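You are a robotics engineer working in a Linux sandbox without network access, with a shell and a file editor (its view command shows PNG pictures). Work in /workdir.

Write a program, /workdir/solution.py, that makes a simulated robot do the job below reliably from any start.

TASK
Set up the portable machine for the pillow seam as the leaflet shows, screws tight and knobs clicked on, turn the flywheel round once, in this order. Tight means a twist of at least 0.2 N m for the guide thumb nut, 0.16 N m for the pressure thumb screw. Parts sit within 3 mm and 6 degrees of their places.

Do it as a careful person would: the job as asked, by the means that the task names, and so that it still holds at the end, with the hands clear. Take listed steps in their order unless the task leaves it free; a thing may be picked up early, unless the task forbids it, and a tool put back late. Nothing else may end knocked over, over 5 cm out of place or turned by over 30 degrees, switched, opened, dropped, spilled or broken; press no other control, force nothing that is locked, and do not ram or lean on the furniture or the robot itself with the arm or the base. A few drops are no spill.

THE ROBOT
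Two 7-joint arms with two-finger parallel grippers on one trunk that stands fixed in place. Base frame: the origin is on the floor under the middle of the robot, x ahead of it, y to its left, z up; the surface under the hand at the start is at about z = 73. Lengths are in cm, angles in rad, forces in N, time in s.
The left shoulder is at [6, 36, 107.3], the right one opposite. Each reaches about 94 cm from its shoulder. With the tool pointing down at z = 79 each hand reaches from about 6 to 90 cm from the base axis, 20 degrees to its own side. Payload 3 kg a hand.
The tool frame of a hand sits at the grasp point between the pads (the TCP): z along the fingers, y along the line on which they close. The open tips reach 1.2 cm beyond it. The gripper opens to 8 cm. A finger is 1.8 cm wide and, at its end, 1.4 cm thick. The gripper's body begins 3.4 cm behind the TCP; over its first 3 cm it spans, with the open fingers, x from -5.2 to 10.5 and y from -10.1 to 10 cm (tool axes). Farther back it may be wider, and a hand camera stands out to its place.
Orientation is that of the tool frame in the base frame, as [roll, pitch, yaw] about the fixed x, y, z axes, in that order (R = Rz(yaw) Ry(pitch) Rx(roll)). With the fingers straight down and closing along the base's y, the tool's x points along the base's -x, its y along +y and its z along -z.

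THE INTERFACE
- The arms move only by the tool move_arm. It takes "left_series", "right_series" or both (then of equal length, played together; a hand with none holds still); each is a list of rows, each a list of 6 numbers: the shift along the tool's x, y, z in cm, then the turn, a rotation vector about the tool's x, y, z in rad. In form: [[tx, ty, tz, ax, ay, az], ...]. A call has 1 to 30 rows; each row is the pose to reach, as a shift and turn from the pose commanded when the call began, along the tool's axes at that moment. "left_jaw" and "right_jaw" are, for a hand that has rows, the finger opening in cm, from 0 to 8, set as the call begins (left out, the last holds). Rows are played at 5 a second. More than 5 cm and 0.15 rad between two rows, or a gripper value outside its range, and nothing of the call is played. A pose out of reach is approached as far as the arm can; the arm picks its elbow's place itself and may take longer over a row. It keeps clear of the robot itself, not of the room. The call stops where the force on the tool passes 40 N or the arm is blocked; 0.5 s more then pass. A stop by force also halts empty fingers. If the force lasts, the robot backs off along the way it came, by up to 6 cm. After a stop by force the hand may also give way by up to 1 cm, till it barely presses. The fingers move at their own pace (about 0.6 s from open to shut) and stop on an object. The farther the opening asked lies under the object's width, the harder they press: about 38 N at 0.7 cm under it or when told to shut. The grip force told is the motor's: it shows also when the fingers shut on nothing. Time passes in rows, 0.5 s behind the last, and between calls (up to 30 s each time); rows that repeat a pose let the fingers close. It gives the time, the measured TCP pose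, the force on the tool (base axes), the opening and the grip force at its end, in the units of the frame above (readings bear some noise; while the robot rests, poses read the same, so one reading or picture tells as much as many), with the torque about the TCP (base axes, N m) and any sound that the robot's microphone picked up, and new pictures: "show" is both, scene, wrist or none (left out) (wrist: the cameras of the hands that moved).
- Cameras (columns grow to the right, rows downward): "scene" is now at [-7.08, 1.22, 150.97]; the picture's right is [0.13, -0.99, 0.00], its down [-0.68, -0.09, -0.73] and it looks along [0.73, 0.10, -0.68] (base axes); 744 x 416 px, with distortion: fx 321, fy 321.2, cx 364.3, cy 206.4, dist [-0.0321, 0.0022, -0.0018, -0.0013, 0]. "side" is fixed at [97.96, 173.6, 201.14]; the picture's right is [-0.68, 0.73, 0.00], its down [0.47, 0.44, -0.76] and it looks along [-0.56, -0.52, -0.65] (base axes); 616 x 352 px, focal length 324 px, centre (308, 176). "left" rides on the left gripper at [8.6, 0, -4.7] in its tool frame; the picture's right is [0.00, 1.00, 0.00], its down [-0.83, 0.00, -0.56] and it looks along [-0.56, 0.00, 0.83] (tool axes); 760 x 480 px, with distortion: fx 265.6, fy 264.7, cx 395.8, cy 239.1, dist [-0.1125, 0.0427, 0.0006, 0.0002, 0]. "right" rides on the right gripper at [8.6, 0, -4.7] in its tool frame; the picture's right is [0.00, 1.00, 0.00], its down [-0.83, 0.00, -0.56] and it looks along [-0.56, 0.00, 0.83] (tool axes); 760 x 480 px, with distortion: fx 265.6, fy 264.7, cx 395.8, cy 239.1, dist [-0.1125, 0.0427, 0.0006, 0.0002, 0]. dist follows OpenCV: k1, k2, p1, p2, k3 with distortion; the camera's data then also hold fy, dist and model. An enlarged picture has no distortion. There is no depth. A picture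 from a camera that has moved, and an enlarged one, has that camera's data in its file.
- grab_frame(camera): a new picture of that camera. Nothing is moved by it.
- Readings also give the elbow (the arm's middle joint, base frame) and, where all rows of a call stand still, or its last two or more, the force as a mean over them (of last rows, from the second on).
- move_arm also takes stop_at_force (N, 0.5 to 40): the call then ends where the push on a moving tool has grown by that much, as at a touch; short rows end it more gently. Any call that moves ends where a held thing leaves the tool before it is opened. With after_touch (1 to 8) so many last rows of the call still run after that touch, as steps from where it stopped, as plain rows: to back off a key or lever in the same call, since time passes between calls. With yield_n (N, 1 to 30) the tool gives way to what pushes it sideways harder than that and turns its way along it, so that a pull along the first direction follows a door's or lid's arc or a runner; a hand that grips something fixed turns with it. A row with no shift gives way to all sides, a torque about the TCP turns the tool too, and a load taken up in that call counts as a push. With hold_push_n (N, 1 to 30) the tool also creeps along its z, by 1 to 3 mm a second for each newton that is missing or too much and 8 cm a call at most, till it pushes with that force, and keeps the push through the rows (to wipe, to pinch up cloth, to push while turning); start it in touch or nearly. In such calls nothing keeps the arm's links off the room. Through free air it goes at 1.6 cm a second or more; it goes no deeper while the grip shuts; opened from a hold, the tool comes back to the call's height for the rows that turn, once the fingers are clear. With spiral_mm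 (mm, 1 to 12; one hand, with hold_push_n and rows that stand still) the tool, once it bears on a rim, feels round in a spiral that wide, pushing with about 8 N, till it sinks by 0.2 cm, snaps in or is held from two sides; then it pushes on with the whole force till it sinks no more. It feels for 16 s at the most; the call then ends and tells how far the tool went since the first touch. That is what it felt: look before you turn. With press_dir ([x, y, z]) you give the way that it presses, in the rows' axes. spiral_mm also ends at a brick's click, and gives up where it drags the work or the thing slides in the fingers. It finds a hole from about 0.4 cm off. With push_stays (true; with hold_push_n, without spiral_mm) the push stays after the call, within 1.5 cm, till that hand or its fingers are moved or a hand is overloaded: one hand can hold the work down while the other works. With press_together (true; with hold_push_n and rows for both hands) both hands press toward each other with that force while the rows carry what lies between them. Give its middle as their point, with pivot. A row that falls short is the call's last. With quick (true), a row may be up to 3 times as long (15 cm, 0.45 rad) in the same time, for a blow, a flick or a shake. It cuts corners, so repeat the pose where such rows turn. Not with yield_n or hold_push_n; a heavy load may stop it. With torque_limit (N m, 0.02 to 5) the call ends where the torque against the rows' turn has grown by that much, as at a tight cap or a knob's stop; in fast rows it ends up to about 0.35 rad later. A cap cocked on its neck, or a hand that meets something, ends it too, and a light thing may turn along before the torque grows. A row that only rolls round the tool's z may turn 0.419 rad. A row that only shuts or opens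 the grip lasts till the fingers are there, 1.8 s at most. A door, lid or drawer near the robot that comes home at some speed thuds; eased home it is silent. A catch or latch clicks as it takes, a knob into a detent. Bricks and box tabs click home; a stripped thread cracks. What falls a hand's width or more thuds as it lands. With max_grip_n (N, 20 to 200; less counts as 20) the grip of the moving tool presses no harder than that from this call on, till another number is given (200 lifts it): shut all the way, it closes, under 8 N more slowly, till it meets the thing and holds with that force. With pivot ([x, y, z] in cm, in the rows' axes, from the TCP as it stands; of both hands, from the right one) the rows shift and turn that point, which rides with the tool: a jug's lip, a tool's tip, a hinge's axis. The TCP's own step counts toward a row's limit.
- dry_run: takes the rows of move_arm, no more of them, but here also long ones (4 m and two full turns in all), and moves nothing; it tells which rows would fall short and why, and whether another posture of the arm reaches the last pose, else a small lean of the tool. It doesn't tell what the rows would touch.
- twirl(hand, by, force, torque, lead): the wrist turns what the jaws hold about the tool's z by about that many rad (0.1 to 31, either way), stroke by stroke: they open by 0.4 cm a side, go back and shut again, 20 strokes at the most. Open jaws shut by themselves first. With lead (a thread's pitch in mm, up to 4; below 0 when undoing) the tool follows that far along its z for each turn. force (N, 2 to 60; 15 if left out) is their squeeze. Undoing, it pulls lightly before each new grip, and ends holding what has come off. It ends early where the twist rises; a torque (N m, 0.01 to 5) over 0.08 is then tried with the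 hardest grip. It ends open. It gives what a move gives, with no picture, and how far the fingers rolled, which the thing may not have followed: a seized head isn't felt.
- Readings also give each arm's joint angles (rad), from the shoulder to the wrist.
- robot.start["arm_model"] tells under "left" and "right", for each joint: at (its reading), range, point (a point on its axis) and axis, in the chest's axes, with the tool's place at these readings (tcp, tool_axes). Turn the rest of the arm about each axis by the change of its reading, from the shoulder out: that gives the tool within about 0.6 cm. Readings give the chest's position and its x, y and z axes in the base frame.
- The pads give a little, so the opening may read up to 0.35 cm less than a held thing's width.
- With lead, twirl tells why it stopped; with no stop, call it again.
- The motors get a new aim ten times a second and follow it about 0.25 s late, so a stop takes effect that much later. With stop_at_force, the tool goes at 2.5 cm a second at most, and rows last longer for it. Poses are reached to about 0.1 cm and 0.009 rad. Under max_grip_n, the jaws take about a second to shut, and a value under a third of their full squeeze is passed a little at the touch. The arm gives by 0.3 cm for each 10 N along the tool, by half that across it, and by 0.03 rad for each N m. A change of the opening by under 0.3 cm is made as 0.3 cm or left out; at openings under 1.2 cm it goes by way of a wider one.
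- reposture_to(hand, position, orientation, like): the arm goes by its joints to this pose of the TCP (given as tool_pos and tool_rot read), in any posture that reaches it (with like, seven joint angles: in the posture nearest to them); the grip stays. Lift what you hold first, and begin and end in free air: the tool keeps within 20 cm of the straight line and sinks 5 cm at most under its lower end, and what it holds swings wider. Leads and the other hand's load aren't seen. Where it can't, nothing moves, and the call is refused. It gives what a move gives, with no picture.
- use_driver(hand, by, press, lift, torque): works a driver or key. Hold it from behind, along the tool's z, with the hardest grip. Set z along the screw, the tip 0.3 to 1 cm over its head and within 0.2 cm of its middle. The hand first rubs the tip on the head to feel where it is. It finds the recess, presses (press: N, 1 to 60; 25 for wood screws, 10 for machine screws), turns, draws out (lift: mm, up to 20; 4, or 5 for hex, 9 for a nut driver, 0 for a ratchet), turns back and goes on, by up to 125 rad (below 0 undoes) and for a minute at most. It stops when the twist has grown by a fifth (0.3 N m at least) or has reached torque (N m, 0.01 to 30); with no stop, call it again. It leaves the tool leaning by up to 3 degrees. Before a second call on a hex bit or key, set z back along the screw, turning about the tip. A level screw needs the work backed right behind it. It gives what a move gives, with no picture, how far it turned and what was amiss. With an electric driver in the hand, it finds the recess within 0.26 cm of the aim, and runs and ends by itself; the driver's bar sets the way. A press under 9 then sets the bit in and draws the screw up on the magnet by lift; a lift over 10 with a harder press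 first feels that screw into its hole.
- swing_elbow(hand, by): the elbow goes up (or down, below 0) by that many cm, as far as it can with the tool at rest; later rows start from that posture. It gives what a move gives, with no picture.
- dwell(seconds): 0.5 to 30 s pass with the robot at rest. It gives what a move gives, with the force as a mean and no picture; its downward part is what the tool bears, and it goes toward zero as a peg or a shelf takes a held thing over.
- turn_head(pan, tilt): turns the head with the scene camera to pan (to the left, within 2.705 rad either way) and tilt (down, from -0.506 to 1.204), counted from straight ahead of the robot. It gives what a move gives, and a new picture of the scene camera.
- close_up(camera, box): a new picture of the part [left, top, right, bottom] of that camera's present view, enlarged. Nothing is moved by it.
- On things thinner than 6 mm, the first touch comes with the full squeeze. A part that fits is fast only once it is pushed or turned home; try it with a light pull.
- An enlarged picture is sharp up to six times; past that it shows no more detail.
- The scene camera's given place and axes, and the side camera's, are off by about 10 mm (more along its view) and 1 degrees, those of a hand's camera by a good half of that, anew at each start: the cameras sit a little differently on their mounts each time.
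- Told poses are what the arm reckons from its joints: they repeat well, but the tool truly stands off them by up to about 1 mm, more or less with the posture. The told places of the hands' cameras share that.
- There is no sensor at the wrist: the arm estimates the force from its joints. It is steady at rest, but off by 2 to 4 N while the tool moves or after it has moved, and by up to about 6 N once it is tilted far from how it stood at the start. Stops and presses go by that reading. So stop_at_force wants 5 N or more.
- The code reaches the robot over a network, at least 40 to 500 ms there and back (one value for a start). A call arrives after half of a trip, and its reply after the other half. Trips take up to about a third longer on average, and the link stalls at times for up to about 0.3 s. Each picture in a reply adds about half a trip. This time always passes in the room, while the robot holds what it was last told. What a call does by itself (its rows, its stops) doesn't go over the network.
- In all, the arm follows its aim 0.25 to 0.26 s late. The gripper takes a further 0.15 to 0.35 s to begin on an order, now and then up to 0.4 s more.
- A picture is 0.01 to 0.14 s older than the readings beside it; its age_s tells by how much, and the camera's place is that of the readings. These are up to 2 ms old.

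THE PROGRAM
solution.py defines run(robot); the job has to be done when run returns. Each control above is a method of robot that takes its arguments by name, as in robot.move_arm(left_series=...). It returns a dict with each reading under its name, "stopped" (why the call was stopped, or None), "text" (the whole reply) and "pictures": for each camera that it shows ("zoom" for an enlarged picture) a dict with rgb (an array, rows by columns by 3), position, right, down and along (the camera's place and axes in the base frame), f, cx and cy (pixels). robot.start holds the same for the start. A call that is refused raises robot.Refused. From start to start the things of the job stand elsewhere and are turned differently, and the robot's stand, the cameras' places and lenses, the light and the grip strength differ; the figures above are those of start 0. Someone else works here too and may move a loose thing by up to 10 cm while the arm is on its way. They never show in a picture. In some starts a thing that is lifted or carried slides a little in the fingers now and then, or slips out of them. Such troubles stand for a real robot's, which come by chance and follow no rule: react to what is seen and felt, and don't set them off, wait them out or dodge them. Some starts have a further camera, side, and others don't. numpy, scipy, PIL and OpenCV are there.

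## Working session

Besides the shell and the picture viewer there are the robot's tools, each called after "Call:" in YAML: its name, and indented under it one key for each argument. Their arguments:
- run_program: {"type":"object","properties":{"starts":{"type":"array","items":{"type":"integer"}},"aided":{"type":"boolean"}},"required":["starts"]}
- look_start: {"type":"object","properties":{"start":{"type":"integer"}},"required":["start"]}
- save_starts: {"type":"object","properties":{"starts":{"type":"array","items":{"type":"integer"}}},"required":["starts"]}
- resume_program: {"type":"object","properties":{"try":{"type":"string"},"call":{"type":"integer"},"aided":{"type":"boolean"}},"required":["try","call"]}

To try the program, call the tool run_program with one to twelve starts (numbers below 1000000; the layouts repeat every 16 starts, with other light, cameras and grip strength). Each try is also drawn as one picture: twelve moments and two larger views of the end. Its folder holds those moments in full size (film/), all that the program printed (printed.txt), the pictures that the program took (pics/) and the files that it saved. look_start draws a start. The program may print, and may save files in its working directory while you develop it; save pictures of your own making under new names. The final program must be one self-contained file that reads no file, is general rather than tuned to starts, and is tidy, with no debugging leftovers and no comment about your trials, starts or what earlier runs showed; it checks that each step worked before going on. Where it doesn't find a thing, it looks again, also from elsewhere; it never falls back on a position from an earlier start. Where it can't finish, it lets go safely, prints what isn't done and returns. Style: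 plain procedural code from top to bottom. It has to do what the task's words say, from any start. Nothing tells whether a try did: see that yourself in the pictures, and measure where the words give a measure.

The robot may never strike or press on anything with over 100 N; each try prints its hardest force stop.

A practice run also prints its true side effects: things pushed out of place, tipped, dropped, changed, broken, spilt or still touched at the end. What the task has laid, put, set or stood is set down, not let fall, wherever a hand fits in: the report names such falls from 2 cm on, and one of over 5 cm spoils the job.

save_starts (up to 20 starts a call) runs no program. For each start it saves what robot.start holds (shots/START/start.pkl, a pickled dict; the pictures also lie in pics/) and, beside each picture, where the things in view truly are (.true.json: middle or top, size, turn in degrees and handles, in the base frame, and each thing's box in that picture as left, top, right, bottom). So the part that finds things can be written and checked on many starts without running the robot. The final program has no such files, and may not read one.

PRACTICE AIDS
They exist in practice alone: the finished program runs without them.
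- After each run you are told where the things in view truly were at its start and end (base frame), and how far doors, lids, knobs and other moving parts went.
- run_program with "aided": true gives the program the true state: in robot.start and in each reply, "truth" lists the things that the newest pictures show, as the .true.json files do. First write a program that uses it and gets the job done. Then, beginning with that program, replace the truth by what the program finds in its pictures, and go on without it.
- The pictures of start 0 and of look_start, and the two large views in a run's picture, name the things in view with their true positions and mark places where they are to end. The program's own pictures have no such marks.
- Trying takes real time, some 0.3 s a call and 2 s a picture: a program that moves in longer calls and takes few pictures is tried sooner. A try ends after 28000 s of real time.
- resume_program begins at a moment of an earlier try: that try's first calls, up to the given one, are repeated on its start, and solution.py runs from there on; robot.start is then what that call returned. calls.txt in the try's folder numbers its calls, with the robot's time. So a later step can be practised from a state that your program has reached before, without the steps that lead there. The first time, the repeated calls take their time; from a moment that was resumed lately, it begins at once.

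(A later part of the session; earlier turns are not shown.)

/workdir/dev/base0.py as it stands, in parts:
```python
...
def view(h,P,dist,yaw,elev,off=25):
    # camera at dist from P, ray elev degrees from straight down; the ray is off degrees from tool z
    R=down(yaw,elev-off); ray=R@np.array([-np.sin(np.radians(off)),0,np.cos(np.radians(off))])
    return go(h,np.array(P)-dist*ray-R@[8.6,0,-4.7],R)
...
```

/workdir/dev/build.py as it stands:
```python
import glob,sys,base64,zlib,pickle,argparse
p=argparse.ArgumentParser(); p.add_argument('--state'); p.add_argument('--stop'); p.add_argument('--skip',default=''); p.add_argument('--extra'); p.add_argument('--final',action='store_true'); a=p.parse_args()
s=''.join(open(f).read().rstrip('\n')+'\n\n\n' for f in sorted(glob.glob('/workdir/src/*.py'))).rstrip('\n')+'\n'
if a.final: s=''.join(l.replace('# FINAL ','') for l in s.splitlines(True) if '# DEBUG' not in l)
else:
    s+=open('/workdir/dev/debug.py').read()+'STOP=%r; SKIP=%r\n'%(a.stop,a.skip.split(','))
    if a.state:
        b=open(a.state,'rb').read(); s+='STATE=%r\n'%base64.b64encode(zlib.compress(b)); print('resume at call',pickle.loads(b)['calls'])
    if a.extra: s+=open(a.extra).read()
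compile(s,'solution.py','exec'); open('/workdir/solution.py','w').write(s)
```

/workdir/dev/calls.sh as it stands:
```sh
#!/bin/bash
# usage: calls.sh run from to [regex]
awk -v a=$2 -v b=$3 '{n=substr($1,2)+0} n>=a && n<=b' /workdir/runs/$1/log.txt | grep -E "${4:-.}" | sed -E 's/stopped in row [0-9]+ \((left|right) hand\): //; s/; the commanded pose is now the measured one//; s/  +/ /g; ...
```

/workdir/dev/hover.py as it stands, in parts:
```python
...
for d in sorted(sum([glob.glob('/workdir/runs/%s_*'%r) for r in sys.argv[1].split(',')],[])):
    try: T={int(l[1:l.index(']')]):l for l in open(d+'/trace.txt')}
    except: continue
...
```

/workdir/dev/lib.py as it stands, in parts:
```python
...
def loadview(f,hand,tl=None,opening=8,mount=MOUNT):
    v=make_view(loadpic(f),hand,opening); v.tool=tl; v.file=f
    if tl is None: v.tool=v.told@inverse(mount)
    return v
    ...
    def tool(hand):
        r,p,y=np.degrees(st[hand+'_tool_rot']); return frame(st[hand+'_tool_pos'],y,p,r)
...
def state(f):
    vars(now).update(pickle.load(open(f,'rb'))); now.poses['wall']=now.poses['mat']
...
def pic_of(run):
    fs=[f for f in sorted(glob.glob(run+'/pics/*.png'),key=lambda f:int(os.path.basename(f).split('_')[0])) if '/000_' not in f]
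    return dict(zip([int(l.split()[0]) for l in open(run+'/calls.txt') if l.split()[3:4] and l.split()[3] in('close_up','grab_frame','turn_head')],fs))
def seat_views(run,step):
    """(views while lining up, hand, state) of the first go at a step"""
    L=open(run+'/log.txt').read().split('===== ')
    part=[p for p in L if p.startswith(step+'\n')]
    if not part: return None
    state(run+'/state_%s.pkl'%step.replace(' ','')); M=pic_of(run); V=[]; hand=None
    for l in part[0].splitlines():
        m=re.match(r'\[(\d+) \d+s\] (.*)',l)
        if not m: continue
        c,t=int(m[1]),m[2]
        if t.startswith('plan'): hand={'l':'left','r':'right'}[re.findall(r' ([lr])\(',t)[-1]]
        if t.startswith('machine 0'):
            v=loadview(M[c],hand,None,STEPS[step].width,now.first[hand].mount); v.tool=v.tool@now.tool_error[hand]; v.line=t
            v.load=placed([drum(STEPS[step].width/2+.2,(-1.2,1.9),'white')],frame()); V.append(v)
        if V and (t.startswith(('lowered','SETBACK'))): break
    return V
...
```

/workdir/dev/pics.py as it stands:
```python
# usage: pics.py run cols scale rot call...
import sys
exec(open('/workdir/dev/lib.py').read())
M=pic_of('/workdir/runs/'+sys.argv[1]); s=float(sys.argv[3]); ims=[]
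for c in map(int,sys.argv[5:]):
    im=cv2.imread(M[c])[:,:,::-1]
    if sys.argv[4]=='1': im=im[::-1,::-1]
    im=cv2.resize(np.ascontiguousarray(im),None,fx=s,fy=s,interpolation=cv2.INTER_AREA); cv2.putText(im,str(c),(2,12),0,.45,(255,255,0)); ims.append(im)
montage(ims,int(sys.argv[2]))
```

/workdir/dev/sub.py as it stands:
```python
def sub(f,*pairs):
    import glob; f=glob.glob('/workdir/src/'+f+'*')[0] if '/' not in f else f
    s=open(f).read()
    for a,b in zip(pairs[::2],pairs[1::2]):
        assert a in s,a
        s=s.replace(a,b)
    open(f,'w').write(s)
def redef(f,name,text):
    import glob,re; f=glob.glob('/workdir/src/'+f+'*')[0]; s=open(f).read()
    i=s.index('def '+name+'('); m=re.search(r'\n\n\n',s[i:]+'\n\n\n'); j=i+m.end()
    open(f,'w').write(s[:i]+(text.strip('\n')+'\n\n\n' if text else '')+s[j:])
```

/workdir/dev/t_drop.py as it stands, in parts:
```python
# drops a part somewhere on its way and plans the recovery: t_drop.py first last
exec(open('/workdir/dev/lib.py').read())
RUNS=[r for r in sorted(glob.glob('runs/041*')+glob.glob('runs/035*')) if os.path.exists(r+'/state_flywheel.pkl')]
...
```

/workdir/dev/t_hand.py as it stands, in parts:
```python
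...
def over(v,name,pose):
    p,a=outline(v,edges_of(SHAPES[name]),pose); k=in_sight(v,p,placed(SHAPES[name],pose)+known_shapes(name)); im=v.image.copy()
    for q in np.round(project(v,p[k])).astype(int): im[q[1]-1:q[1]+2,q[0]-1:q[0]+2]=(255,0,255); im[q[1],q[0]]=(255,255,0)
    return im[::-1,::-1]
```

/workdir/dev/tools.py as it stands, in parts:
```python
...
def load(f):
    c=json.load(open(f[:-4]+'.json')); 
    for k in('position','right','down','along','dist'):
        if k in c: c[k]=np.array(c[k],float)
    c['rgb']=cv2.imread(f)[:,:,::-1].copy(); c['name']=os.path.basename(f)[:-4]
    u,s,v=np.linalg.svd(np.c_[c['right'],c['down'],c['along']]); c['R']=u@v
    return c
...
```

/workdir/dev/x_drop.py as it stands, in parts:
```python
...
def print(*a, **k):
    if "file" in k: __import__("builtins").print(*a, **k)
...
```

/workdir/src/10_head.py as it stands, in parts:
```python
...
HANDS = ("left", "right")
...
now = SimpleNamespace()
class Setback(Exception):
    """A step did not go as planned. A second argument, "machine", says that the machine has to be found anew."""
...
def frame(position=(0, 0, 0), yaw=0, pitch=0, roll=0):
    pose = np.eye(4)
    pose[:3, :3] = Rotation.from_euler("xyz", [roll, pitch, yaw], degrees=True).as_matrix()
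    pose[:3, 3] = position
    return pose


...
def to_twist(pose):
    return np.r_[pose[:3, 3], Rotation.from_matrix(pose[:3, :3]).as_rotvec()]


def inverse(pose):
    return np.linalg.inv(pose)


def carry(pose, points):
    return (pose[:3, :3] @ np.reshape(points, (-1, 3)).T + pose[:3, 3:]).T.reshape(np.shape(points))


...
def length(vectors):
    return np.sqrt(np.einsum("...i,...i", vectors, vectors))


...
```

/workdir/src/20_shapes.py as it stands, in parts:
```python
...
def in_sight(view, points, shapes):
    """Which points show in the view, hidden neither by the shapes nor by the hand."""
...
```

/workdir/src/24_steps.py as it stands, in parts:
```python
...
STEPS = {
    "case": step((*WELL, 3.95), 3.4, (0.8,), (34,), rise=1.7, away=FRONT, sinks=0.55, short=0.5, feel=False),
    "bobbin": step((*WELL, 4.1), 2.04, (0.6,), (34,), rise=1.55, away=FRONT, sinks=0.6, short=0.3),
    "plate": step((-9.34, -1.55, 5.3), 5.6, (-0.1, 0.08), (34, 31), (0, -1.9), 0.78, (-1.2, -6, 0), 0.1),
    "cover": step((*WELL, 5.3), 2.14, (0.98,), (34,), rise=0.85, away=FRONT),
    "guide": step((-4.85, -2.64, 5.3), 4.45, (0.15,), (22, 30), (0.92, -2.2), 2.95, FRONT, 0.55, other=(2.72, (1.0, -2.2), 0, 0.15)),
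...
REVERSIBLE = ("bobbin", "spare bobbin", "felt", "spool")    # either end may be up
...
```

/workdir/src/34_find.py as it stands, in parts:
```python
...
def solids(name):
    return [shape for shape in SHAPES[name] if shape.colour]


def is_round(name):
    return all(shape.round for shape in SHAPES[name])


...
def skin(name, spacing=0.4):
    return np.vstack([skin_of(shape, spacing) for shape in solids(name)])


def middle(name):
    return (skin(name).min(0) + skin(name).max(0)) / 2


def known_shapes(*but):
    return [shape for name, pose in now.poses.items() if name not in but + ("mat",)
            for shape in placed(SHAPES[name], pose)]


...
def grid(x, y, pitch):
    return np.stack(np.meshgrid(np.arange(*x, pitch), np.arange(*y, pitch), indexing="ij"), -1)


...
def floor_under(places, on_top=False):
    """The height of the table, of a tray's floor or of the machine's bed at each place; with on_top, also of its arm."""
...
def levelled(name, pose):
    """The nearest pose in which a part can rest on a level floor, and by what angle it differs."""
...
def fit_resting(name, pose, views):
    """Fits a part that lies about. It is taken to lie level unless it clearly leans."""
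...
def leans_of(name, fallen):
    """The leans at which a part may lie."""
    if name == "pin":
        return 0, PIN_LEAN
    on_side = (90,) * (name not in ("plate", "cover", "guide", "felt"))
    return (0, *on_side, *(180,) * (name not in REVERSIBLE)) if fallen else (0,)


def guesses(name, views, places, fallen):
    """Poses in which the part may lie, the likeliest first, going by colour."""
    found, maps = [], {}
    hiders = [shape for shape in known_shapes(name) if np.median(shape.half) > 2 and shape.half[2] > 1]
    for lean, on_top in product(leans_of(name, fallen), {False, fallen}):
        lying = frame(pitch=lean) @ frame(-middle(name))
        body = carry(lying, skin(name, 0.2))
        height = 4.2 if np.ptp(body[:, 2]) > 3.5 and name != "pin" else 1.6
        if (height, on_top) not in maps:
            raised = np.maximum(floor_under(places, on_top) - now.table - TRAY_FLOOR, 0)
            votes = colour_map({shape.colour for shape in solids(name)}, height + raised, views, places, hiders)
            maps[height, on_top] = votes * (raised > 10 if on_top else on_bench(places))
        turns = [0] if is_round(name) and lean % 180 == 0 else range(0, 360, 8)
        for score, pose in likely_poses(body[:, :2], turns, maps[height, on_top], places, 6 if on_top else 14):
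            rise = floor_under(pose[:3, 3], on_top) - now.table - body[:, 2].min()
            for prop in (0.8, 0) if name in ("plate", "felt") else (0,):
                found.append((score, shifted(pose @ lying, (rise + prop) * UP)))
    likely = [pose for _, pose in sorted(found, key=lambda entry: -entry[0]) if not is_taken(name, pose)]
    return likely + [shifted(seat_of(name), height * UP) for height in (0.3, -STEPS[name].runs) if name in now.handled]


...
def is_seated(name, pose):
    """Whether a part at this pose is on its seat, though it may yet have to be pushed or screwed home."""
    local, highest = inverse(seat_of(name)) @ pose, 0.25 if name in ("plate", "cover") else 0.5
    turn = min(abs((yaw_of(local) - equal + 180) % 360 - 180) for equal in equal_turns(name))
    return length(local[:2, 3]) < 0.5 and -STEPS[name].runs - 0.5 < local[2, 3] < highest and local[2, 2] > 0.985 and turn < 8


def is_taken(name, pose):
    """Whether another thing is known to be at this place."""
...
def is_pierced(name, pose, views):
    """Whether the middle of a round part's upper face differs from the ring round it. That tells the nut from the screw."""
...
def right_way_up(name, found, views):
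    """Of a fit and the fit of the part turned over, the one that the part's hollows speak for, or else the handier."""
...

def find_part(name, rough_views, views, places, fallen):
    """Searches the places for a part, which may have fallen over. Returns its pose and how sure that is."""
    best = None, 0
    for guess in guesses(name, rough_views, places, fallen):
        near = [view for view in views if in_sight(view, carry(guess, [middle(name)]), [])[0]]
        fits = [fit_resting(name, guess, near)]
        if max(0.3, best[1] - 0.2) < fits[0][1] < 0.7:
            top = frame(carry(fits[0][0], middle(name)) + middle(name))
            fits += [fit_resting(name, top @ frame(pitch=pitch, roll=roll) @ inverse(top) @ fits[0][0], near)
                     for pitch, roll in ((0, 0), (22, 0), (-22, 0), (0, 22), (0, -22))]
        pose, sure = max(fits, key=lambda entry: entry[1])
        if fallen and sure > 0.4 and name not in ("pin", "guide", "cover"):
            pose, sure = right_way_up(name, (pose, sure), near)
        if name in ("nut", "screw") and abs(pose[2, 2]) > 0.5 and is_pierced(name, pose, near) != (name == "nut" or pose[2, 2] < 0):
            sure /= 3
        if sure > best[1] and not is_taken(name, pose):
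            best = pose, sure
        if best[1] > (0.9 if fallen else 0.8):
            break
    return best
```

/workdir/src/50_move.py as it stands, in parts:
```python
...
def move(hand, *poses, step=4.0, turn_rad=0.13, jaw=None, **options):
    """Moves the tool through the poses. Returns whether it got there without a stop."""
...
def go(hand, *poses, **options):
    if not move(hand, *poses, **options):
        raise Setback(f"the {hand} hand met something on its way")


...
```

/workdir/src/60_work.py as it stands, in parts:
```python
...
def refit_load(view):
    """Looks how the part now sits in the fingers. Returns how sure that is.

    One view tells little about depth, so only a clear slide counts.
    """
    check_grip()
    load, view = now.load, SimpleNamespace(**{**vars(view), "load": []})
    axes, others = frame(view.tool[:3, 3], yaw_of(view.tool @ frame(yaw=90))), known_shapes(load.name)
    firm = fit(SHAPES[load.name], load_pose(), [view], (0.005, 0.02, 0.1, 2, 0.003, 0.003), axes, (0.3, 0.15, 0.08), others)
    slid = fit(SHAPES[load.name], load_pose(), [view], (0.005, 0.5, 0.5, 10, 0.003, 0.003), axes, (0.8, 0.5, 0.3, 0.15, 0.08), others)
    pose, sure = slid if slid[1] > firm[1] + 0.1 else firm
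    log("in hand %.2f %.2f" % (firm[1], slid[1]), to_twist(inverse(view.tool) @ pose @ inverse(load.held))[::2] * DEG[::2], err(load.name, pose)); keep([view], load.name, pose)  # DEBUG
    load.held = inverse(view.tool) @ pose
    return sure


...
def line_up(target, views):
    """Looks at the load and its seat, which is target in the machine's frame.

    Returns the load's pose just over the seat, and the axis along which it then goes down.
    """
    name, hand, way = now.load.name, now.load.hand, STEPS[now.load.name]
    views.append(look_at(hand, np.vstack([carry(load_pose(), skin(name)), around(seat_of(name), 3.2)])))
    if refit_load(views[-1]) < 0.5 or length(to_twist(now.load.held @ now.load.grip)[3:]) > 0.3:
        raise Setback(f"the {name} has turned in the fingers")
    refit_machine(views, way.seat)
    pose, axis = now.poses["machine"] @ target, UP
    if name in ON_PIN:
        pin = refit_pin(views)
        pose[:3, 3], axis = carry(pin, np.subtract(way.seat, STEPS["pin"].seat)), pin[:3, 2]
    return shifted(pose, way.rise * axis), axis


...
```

```bash
cd /workdir; R=043_start163; W=120 dev/calls.sh $R 215 345 "found|seen|SHIFT|MOVED"; W=120 dev/calls.sh $R 1800 2090 "found|seen|SHIFT|MOVED"; W=120 dev/calls.sh 043_start161 1545 1600 "found|seen|SHIFT|MOVED|gripp|plan"; W=120 dev/calls.sh 043_start160 570 700 "found|seen|SHIFT|MOVED|plan|lowered"; W=120 dev/calls.sh 043_start162 860 900 "found|seen|SHIFT|MOVED|plan";  python3 dev/pics.py 043_start163 3 0.55 1 220 228 1803; cp pics/a.png pics/b.png;  python3 dev/pics.py 043_start161 3 0.55 1 1550 1581 1026; python3 -c "
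import cv2,numpy as np
cv2.imwrite('pics/a.png',np.vstack([cv2.imread('pics/b.png'),cv2.imread('pics/a.png')]))"
```

```text
[232 370s] found bobbin 0.61 ERR [-0.04 0.05 -1.12] tilt 12/90
[240 382s] found bobbin 0.54 ERR [-0.19 0.42 0.25] tilt 0/90
[248 395s] found bobbin 0.74 ERR [14.96 -4.08 4.71] tilt 0/90
[264 417s] found bobbin 0.74 ERR [-0.21 0.1 0.01] tilt 90/90
[268 439s] seen 0.96 [-0.05 -0.06 0.15] ERR [-0.25 0.05 0.16] tilt 90/90
[270 447s] seen 0.96 [0.01 -0. -0.01] ERR [-0.24 0.05 0.15] tilt 90/90
[272 449s] seen 0.97 [0.02 -0. -0.02] ERR [-0.22 0.05 0.13] tilt 90/90
[277 463s] SHIFT bobbin [-2.1 -0.1 0.] since 276 move_arm hands 56 7
[297 483s] found bobbin 0.63 ERR [-0.03 0.07 -0.97] tilt 18/90
[305 491s] found bobbin 0.54 ERR [-0.23 0.49 0.45] tilt 0/90
[313 505s] found bobbin 0.90 ERR [17.53 -17.6 5.07] tilt 0/90
[329 528s] found bobbin 0.46 ERR [11.86 -0.12 20.28] tilt 52/90
[337 544s] found bobbin 0.74 ERR [23.75 -34.87 -0.4] tilt 0/90
[341 566s] seen 0.01 [-0.04 -0.06 0.] ERR [23.71 -34.93 -0.4] tilt 0/90
[1815 2902s] found pin 0.56 ERR [17.85 -15.46 -22.83] tilt 99/0
[1823 2916s] found pin 0.54 ERR [17.28 -12.43 -22.77] tilt 99/0
[1831 2934s] found pin 0.54 ERR [17.28 -12.43 -22.77] tilt 99/0
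[1902 3003s] found pin 0.53 ERR [16.42 -8.26 -22.69] tilt 99/0
[1919 3049s] found pin 0.39 ERR [14.7 -4.23 -20.1] tilt 22/0
[1927 3064s] found pin 0.31 ERR [-1.23 9.63 -2.16] tilt 99/0
[1935 3083s] found pin 0.31 ERR [0.01 10.26 -2.85] tilt 99/0
[2006 3151s] found pin 0.47 ERR [-11.68 21.84 -20.64] tilt 0/0
[2006 3151s] SETBACK the pin is nowhere to be seen
[2078 3238s] found pin 0.55 ERR [0.44 -0.61 0.61] tilt 22/0
[2082 3277s] seen 0.37 [0.13 0.73 0.11] ERR [0.57 0.04 0.72] tilt 22/0
[1562 2356s] found felt 0.86 ERR [0.13 -0.08 -0.62] tilt 0/39
[1562 2356s] plan felt r(71,-29) y150 t15 m7.5 r(52,6) y-5 t15 m8.0 False
[1565 2369s] seen 0.63 [0.17 -0.11 -0.01] ERR [0.29 -0.19 -0.63] tilt 0/39
[1574 2385s] gripped 0.41 3.18
[1593 2404s] found felt 0.09 ERR [-8.02 18.5 20.32] tilt 0/90
[587 919s] found extension 0.43 ERR [8.77 -13.02 3.9] tilt 27/90
[595 940s] found extension 0.56 ERR [6.24 -11.27 4.17] tilt 12/90
[603 965s] found extension 0.58 ERR [8.35 -13.97 4.33] tilt 108/90
[674 1020s] found extension 0.85 ERR [0.04 -0.17 -0.01] tilt 90/90
[674 1020s] plan over extension r(61,31) y-152 t-43 m6.9 r(51,4) y-35 t-42 m8.0 l(47,8) y-14 t-7 m8.0
[676 1057s] SHIFT extension [-7.6 0.2 -1.6] since 675 move_arm hands 50 14
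[677 1057s] seen 0.28 [-0.05 0.09 0.07] ERR [7.63 -0.25 1.65] tilt 90/90
[695 1074s] found extension 0.92 ERR [-0.02 -0.02 0.09] tilt 85/90
[695 1074s] plan over extension r(53,32) y31 t20 m7.4 r(47,4) y-23 t-47 m8.1 l(51,8) y-131 t61 m7.6
[699 1097s] seen 0.93 [-0.02 0.08 0.18] ERR [-0.04 0.06 0.12] tilt 90/90
[870 1418s] found screw 0.73 ERR [0.07 0.06 0.02] tilt 90/90
[870 1418s] plan up screw l(52,-13) y-105 t30 m5.5 l(54,-3) y165 t-48 m5.7
[874 1434s] seen 0.59 [-0.12 0.18 0.09] ERR [-0.01 0.22 0.12] tilt 90/90
[876 1438s] seen 0.50 [-0.02 -0.02 -0.04] ERR [-0.01 0.19 0.08] tilt 90/90
[878 1441s] seen 0.21 [-0.01 -0.03 -0.03] ERR [-0.01 0.17 0.05] tilt 90/90
[897 1460s] found screw 0.76 ERR [0.1 0. -0.05] tilt 90/90
[897 1460s] plan up screw r(51,-14) y-104 t-50 m5.0 r(55,-3) y-15 t28 m6.1
[900 1474s] seen 0.92 [0.01 -0.1 0.02] ERR [0.11 -0.1 -0.03] tilt 90/90
```

View /workdir/pics/a.png

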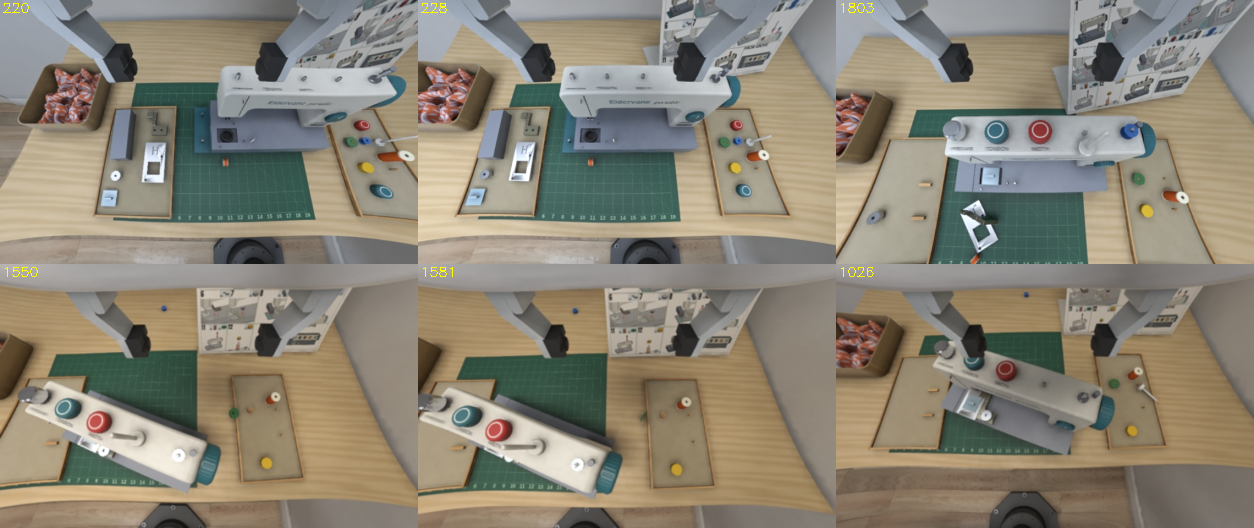

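```bash
cd /workdir; sed -n 58,80p src/34_find.py; cat > /tmp/e1.py <<'E'
exec(open('dev/sub.py').read())
redef('34','find_part','''
def variants(name, pose, fallen):
    """Other ways in which a part may lie about where a poor fit has put it: leaning on something, or on its side."""
    centre = carry(pose, middle(name))
    top = frame(centre + middle(name))
    poses = [top @ frame(pitch=pitch, roll=roll) @ inverse(top) @ pose for pitch, roll in ((0, 0), (25, 0), (-25, 0), (0, 25), (0, -25))]
    if fallen and is_round(name) and 90 in leans_of(name, fallen):
        height = max(floor_under(centre) + solids(name)[0].half[0], centre[2] - 0.5)
        poses += [frame((*centre[:2], height), yaw, 90) @ frame(-middle(name)) for yaw in range(0, 180, 30)]
    return poses


def is_well_seen(name, pose, views):
    """Whether a good deal of a part at this pose is in sight from two places."""
    eyes = [view.told[:3, 3] for view in views if in_sight(view, carry(pose, skin(name)), known_shapes(name)).mean() > 0.5]
    return is_seated(name, pose) or (len(eyes) > 1 and length(np.ptp(eyes, axis=0)) > 3)


def find_part(name, rough_views, views, places, fallen):
    """Searches the places for a part, which may have fallen over. Returns its pose and how sure that is."""
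    best = None, 0
    for guess in guesses(name, rough_views, places, fallen):
        near = [view for view in views if in_sight(view, carry(guess, [middle(name)]), [])[0]]
        fits = [fit_resting(name, guess, near)]
        if max(0.25, best[1] - 0.3) < fits[0][1] < (0.88 if fallen else 0.7):
            fits += [fit_resting(name, pose, near) for pose in variants(name, fits[0][0], fallen)]
        pose, sure = max(fits, key=lambda entry: entry[1] - 0.04 * (levelled(name, entry[0])[1] > 3))
        if fallen and sure > 0.4 and name not in ("pin", "guide", "cover"):
            pose, sure = right_way_up(name, (pose, sure), near)
        if name in ("nut", "screw") and abs(pose[2, 2]) > 0.5 and is_pierced(name, pose, near) != (name == "nut" or pose[2, 2] < 0):
            sure /= 3
        if not is_well_seen(name, pose, near):
            sure *= 0.7
        if sure > best[1] and not is_taken(name, pose):
            best = pose, sure
        if best[1] > (0.9 if fallen else 0.8):
            break
    return best
''')
sub('60','''    pose, sure = slid if slid[1] > firm[1] + 0.1 else firm
''','''    pose, sure = slid if slid[1] > max(firm[1] + 0.1, 0.55) else firm
''','''    if refit_load(views[-1]) < 0.5 or length(to_twist(now.load.held @ now.load.grip)[3:]) > 0.3:
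''','''    views[-1].sure = refit_load(views[-1])
    unseen = len(views) > 1 and max(view.sure for view in views[-3:]) < 0.5
    if unseen or length(to_twist(now.load.held @ now.load.grip)[3:]) > 0.3:
''')
E
python3 /tmp/e1.py
cat > dev/t_find.py <<'E'
# replays the local searches of runs: t_find.py glob [first calls]
exec(open('/workdir/dev/lib.py').read())
def log(*a): pass
only=eval(sys.argv[2]) if len(sys.argv)>2 else None
for R in sorted(glob.glob('runs/'+sys.argv[1])):
    M=pic_of(R); T={int(l[1:l.index(']')]):l for l in open(R+'/trace.txt')}; ok=[]
    for part in open(R+'/log.txt').read().split('===== ')[3:]:
        L=part.splitlines(); name=L[0]; groups=[]; prev=''
        for l in L[1:]:
            if '] found' in l:
                c=int(l[1:l.index(' ')])
                if groups and c-groups[-1][-1]<12: groups[-1].append(c)
                elif not groups or not 65<c-groups[-1][-1]<76: groups.append([c])
        for g in groups:
            if only and g[0] not in only: continue
            state(R+'/state_%s.pkl'%name.replace(' ','')); now.poses.pop(name,None); now.handled.add(name)
            m=re.findall(r'\[([^\[\]]*)\] yaw -?\d+ tilt (\d+)',T[g[0]])[0]; c=carry(now.poses['machine'],np.array(m[0].split(),float)+STEPS[name].seat+middle(name)); tilt=int(m[1])
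            C=sorted(M); S=[]
            for e in [C[C.index(g[0])-5]]+g:
                fs=[M[k] for k in C[C.index(e)-4:C.index(e)+1]]; h=fs[0][:-4].split('_')[-1]
                if h in HANDS: S.append([loadview(f,h,None,8,now.first[h].mount) for f in fs])
            if len(S)<2: continue
            x,y=(S[0][0].tool[:2,3]+S[1][0].tool[:2,3])/2; t=time.time()
            for k in range(2,len(S)+1):
                p,s=find_part(name,[v[0] for v in S[:k]],sum([v[1:] for v in S[:k]],[]),grid((x-18,x+18),(y-18,y+18),.3),True)
                if s>.7: break
            if p is None: print(R[-3:],name,g[0],'none',flush=True); continue
            e=length(carry(p,middle(name))-c); a=np.degrees(np.arccos(np.clip(p[2,2],-1,1))); da=min(abs(a-tilt),abs(180-a-tilt) if name in REVERSIBLE else 999)
            if e>.55 or da>12 or s<=.7: print(R[-3:],name,g[0],'k%d/%d %.2f err %.1f tilt %.0f/%d %.0fs'%(k,len(S),s,e,a,tilt,time.time()-t),flush=True)
            else: ok.append(time.time()-t)
    print(R,len(ok),'good, mean %.0fs'%np.mean(ok or [0]),flush=True)
E
(python3 dev/t_find.py "043_start16[01]" > /tmp/f0.txt 2>&1 &); (python3 dev/t_find.py "043_start16[32]" > /tmp/f1.txt 2>&1 &); sleep 560; cat /tmp/f?.txt
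```

```text
def likely_poses(footprint, turns, votes, places, count):
    """The best places and turns for a footprint (points in the plane) on a colour map, each with its score."""
    pitch = places[1, 0, 0] - places[0, 0, 0]
    size = int((length(footprint).max() + 1.5) / pitch)
    found = []
    for yaw in turns:
        cells = np.round(carry(frame(yaw=yaw), np.pad(footprint, ((0, 0), (0, 1)))) / pitch).astype(int) + size
        inner = np.zeros((2 * size + 1, 2 * size + 1), np.float32)
        inner[cells[:, 0], cells[:, 1]] = 1
        inner = cv2.morphologyEx(inner, cv2.MORPH_CLOSE, np.ones((3, 3)))
        border = cv2.dilate(inner, np.ones((7, 7))) - inner
        score = cv2.filter2D(votes, -1, inner / inner.sum() - 0.8 * border / border.sum(), borderType=cv2.BORDER_CONSTANT)
        peaks = np.argwhere((score == cv2.dilate(score, np.ones((7, 7)))) & (score > 0.1))
        found += [(score[i, j], yaw, places[i, j]) for i, j in peaks]
    best = []
    for score, yaw, place in sorted(found, key=lambda entry: -entry[0]):
        if len(best) < count and all(length(place - p) > 1.5 or 25 < abs(yaw - y) < 335 for _, y, p in best):
            best.append((score, yaw, place))
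    return [(score, frame((*place, now.table), yaw)) for score, yaw, place in best]


160 bobbin 189 k2/2 0.63 err 0.3 tilt 49/58 2s
160 plate 324 k2/2 0.66 err 0.4 tilt 9/5 53s
160 extension 587 k4/4 0.57 err 16.8 tilt 108/90 99s
runs/043_start160 19 good, mean 10s
161 bobbin 273 k2/2 0.98 err 21.1 tilt 0/0 1s
161 extension 688 k2/2 0.81 err 0.9 tilt 68/0 26s
161 width knob 756 k2/2 0.54 err 0.7 tilt 0/0 27s
162 cap 1436 k2/2 0.66 err 0.3 tilt 0/0 7s
runs/043_start162 21 good, mean 16s
163 bobbin 199 k2/2 0.93 err 0.5 tilt 14/0 2s
```

```bash
cd /workdir; for i in $(seq 110); do pgrep -f t_find.py >/dev/null || break; sleep 5; done; tail -n +8 /tmp/f0.txt; tail -n +4 /tmp/f1.txt
```

```text
161 spare bobbin 1038 k4/4 0.09 err 57.2 tilt 0/0 3s
161 spare bobbin 1198 k2/2 0.07 err 57.5 tilt 0/0 0s
161 spare bobbin 1342 k2/2 0.07 err 57.5 tilt 0/0 1s
161 felt 1593 k4/4 0.07 err 28.9 tilt 0/90 2s
161 felt 1753 k2/2 0.04 err 28.4 tilt 0/90 0s
161 felt 1897 k2/2 0.07 err 28.5 tilt 0/90 0s
runs/043_start161 11 good, mean 19s
163 plate 377 k4/4 0.20 err 24.9 tilt 180/31 157s
163 plate 536 k2/2 0.10 err 42.3 tilt 0/31 13s
163 guide 727 k4/4 0.23 err 2.3 tilt 180/90 63s
163 guide 886 k2/2 0.05 err 44.2 tilt 180/90 2s
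163 guide 1030 k2/2 0.04 err 44.3 tilt 180/90 2s
163 pin 1815 k4/4 0.52 err 33.7 tilt 99/0 88s
163 pin 1919 k4/4 0.54 err 33.7 tilt 99/0 91s
163 pin 2078 none
163 pin 2098 k4/4 0.51 err 33.7 tilt 99/0 104s
163 pin 2257 none
runs/043_start163 20 good, mean 14s
```

```bash
cd /workdir; cat > /tmp/e1.py <<'E'
exec(open('dev/sub.py').read())
sub('34','''            for prop in (0.8, 0) if name in ("plate", "felt") else (0,):''','''            for prop in (0.8, 0) if name in ("plate", "felt") else (0, 1.2) if fallen and not is_round(name) else (0,):''')
sub('50','''    if not move(hand, *poses, **options):
        raise Setback(f"the {hand} hand met something on its way")''','''    if not move(hand, *poses, **options):
        raise Setback(now.readings["stopped"].split(";")[0])''')
E
python3 /tmp/e1.py; python3 dev/build.py; rm -rf runs/02[89]*/pics runs/03[0-4]*/pics; df -h /workdir | tail -1
```

```text
/dev/vda        252G  7.8G   74G  10% /
```

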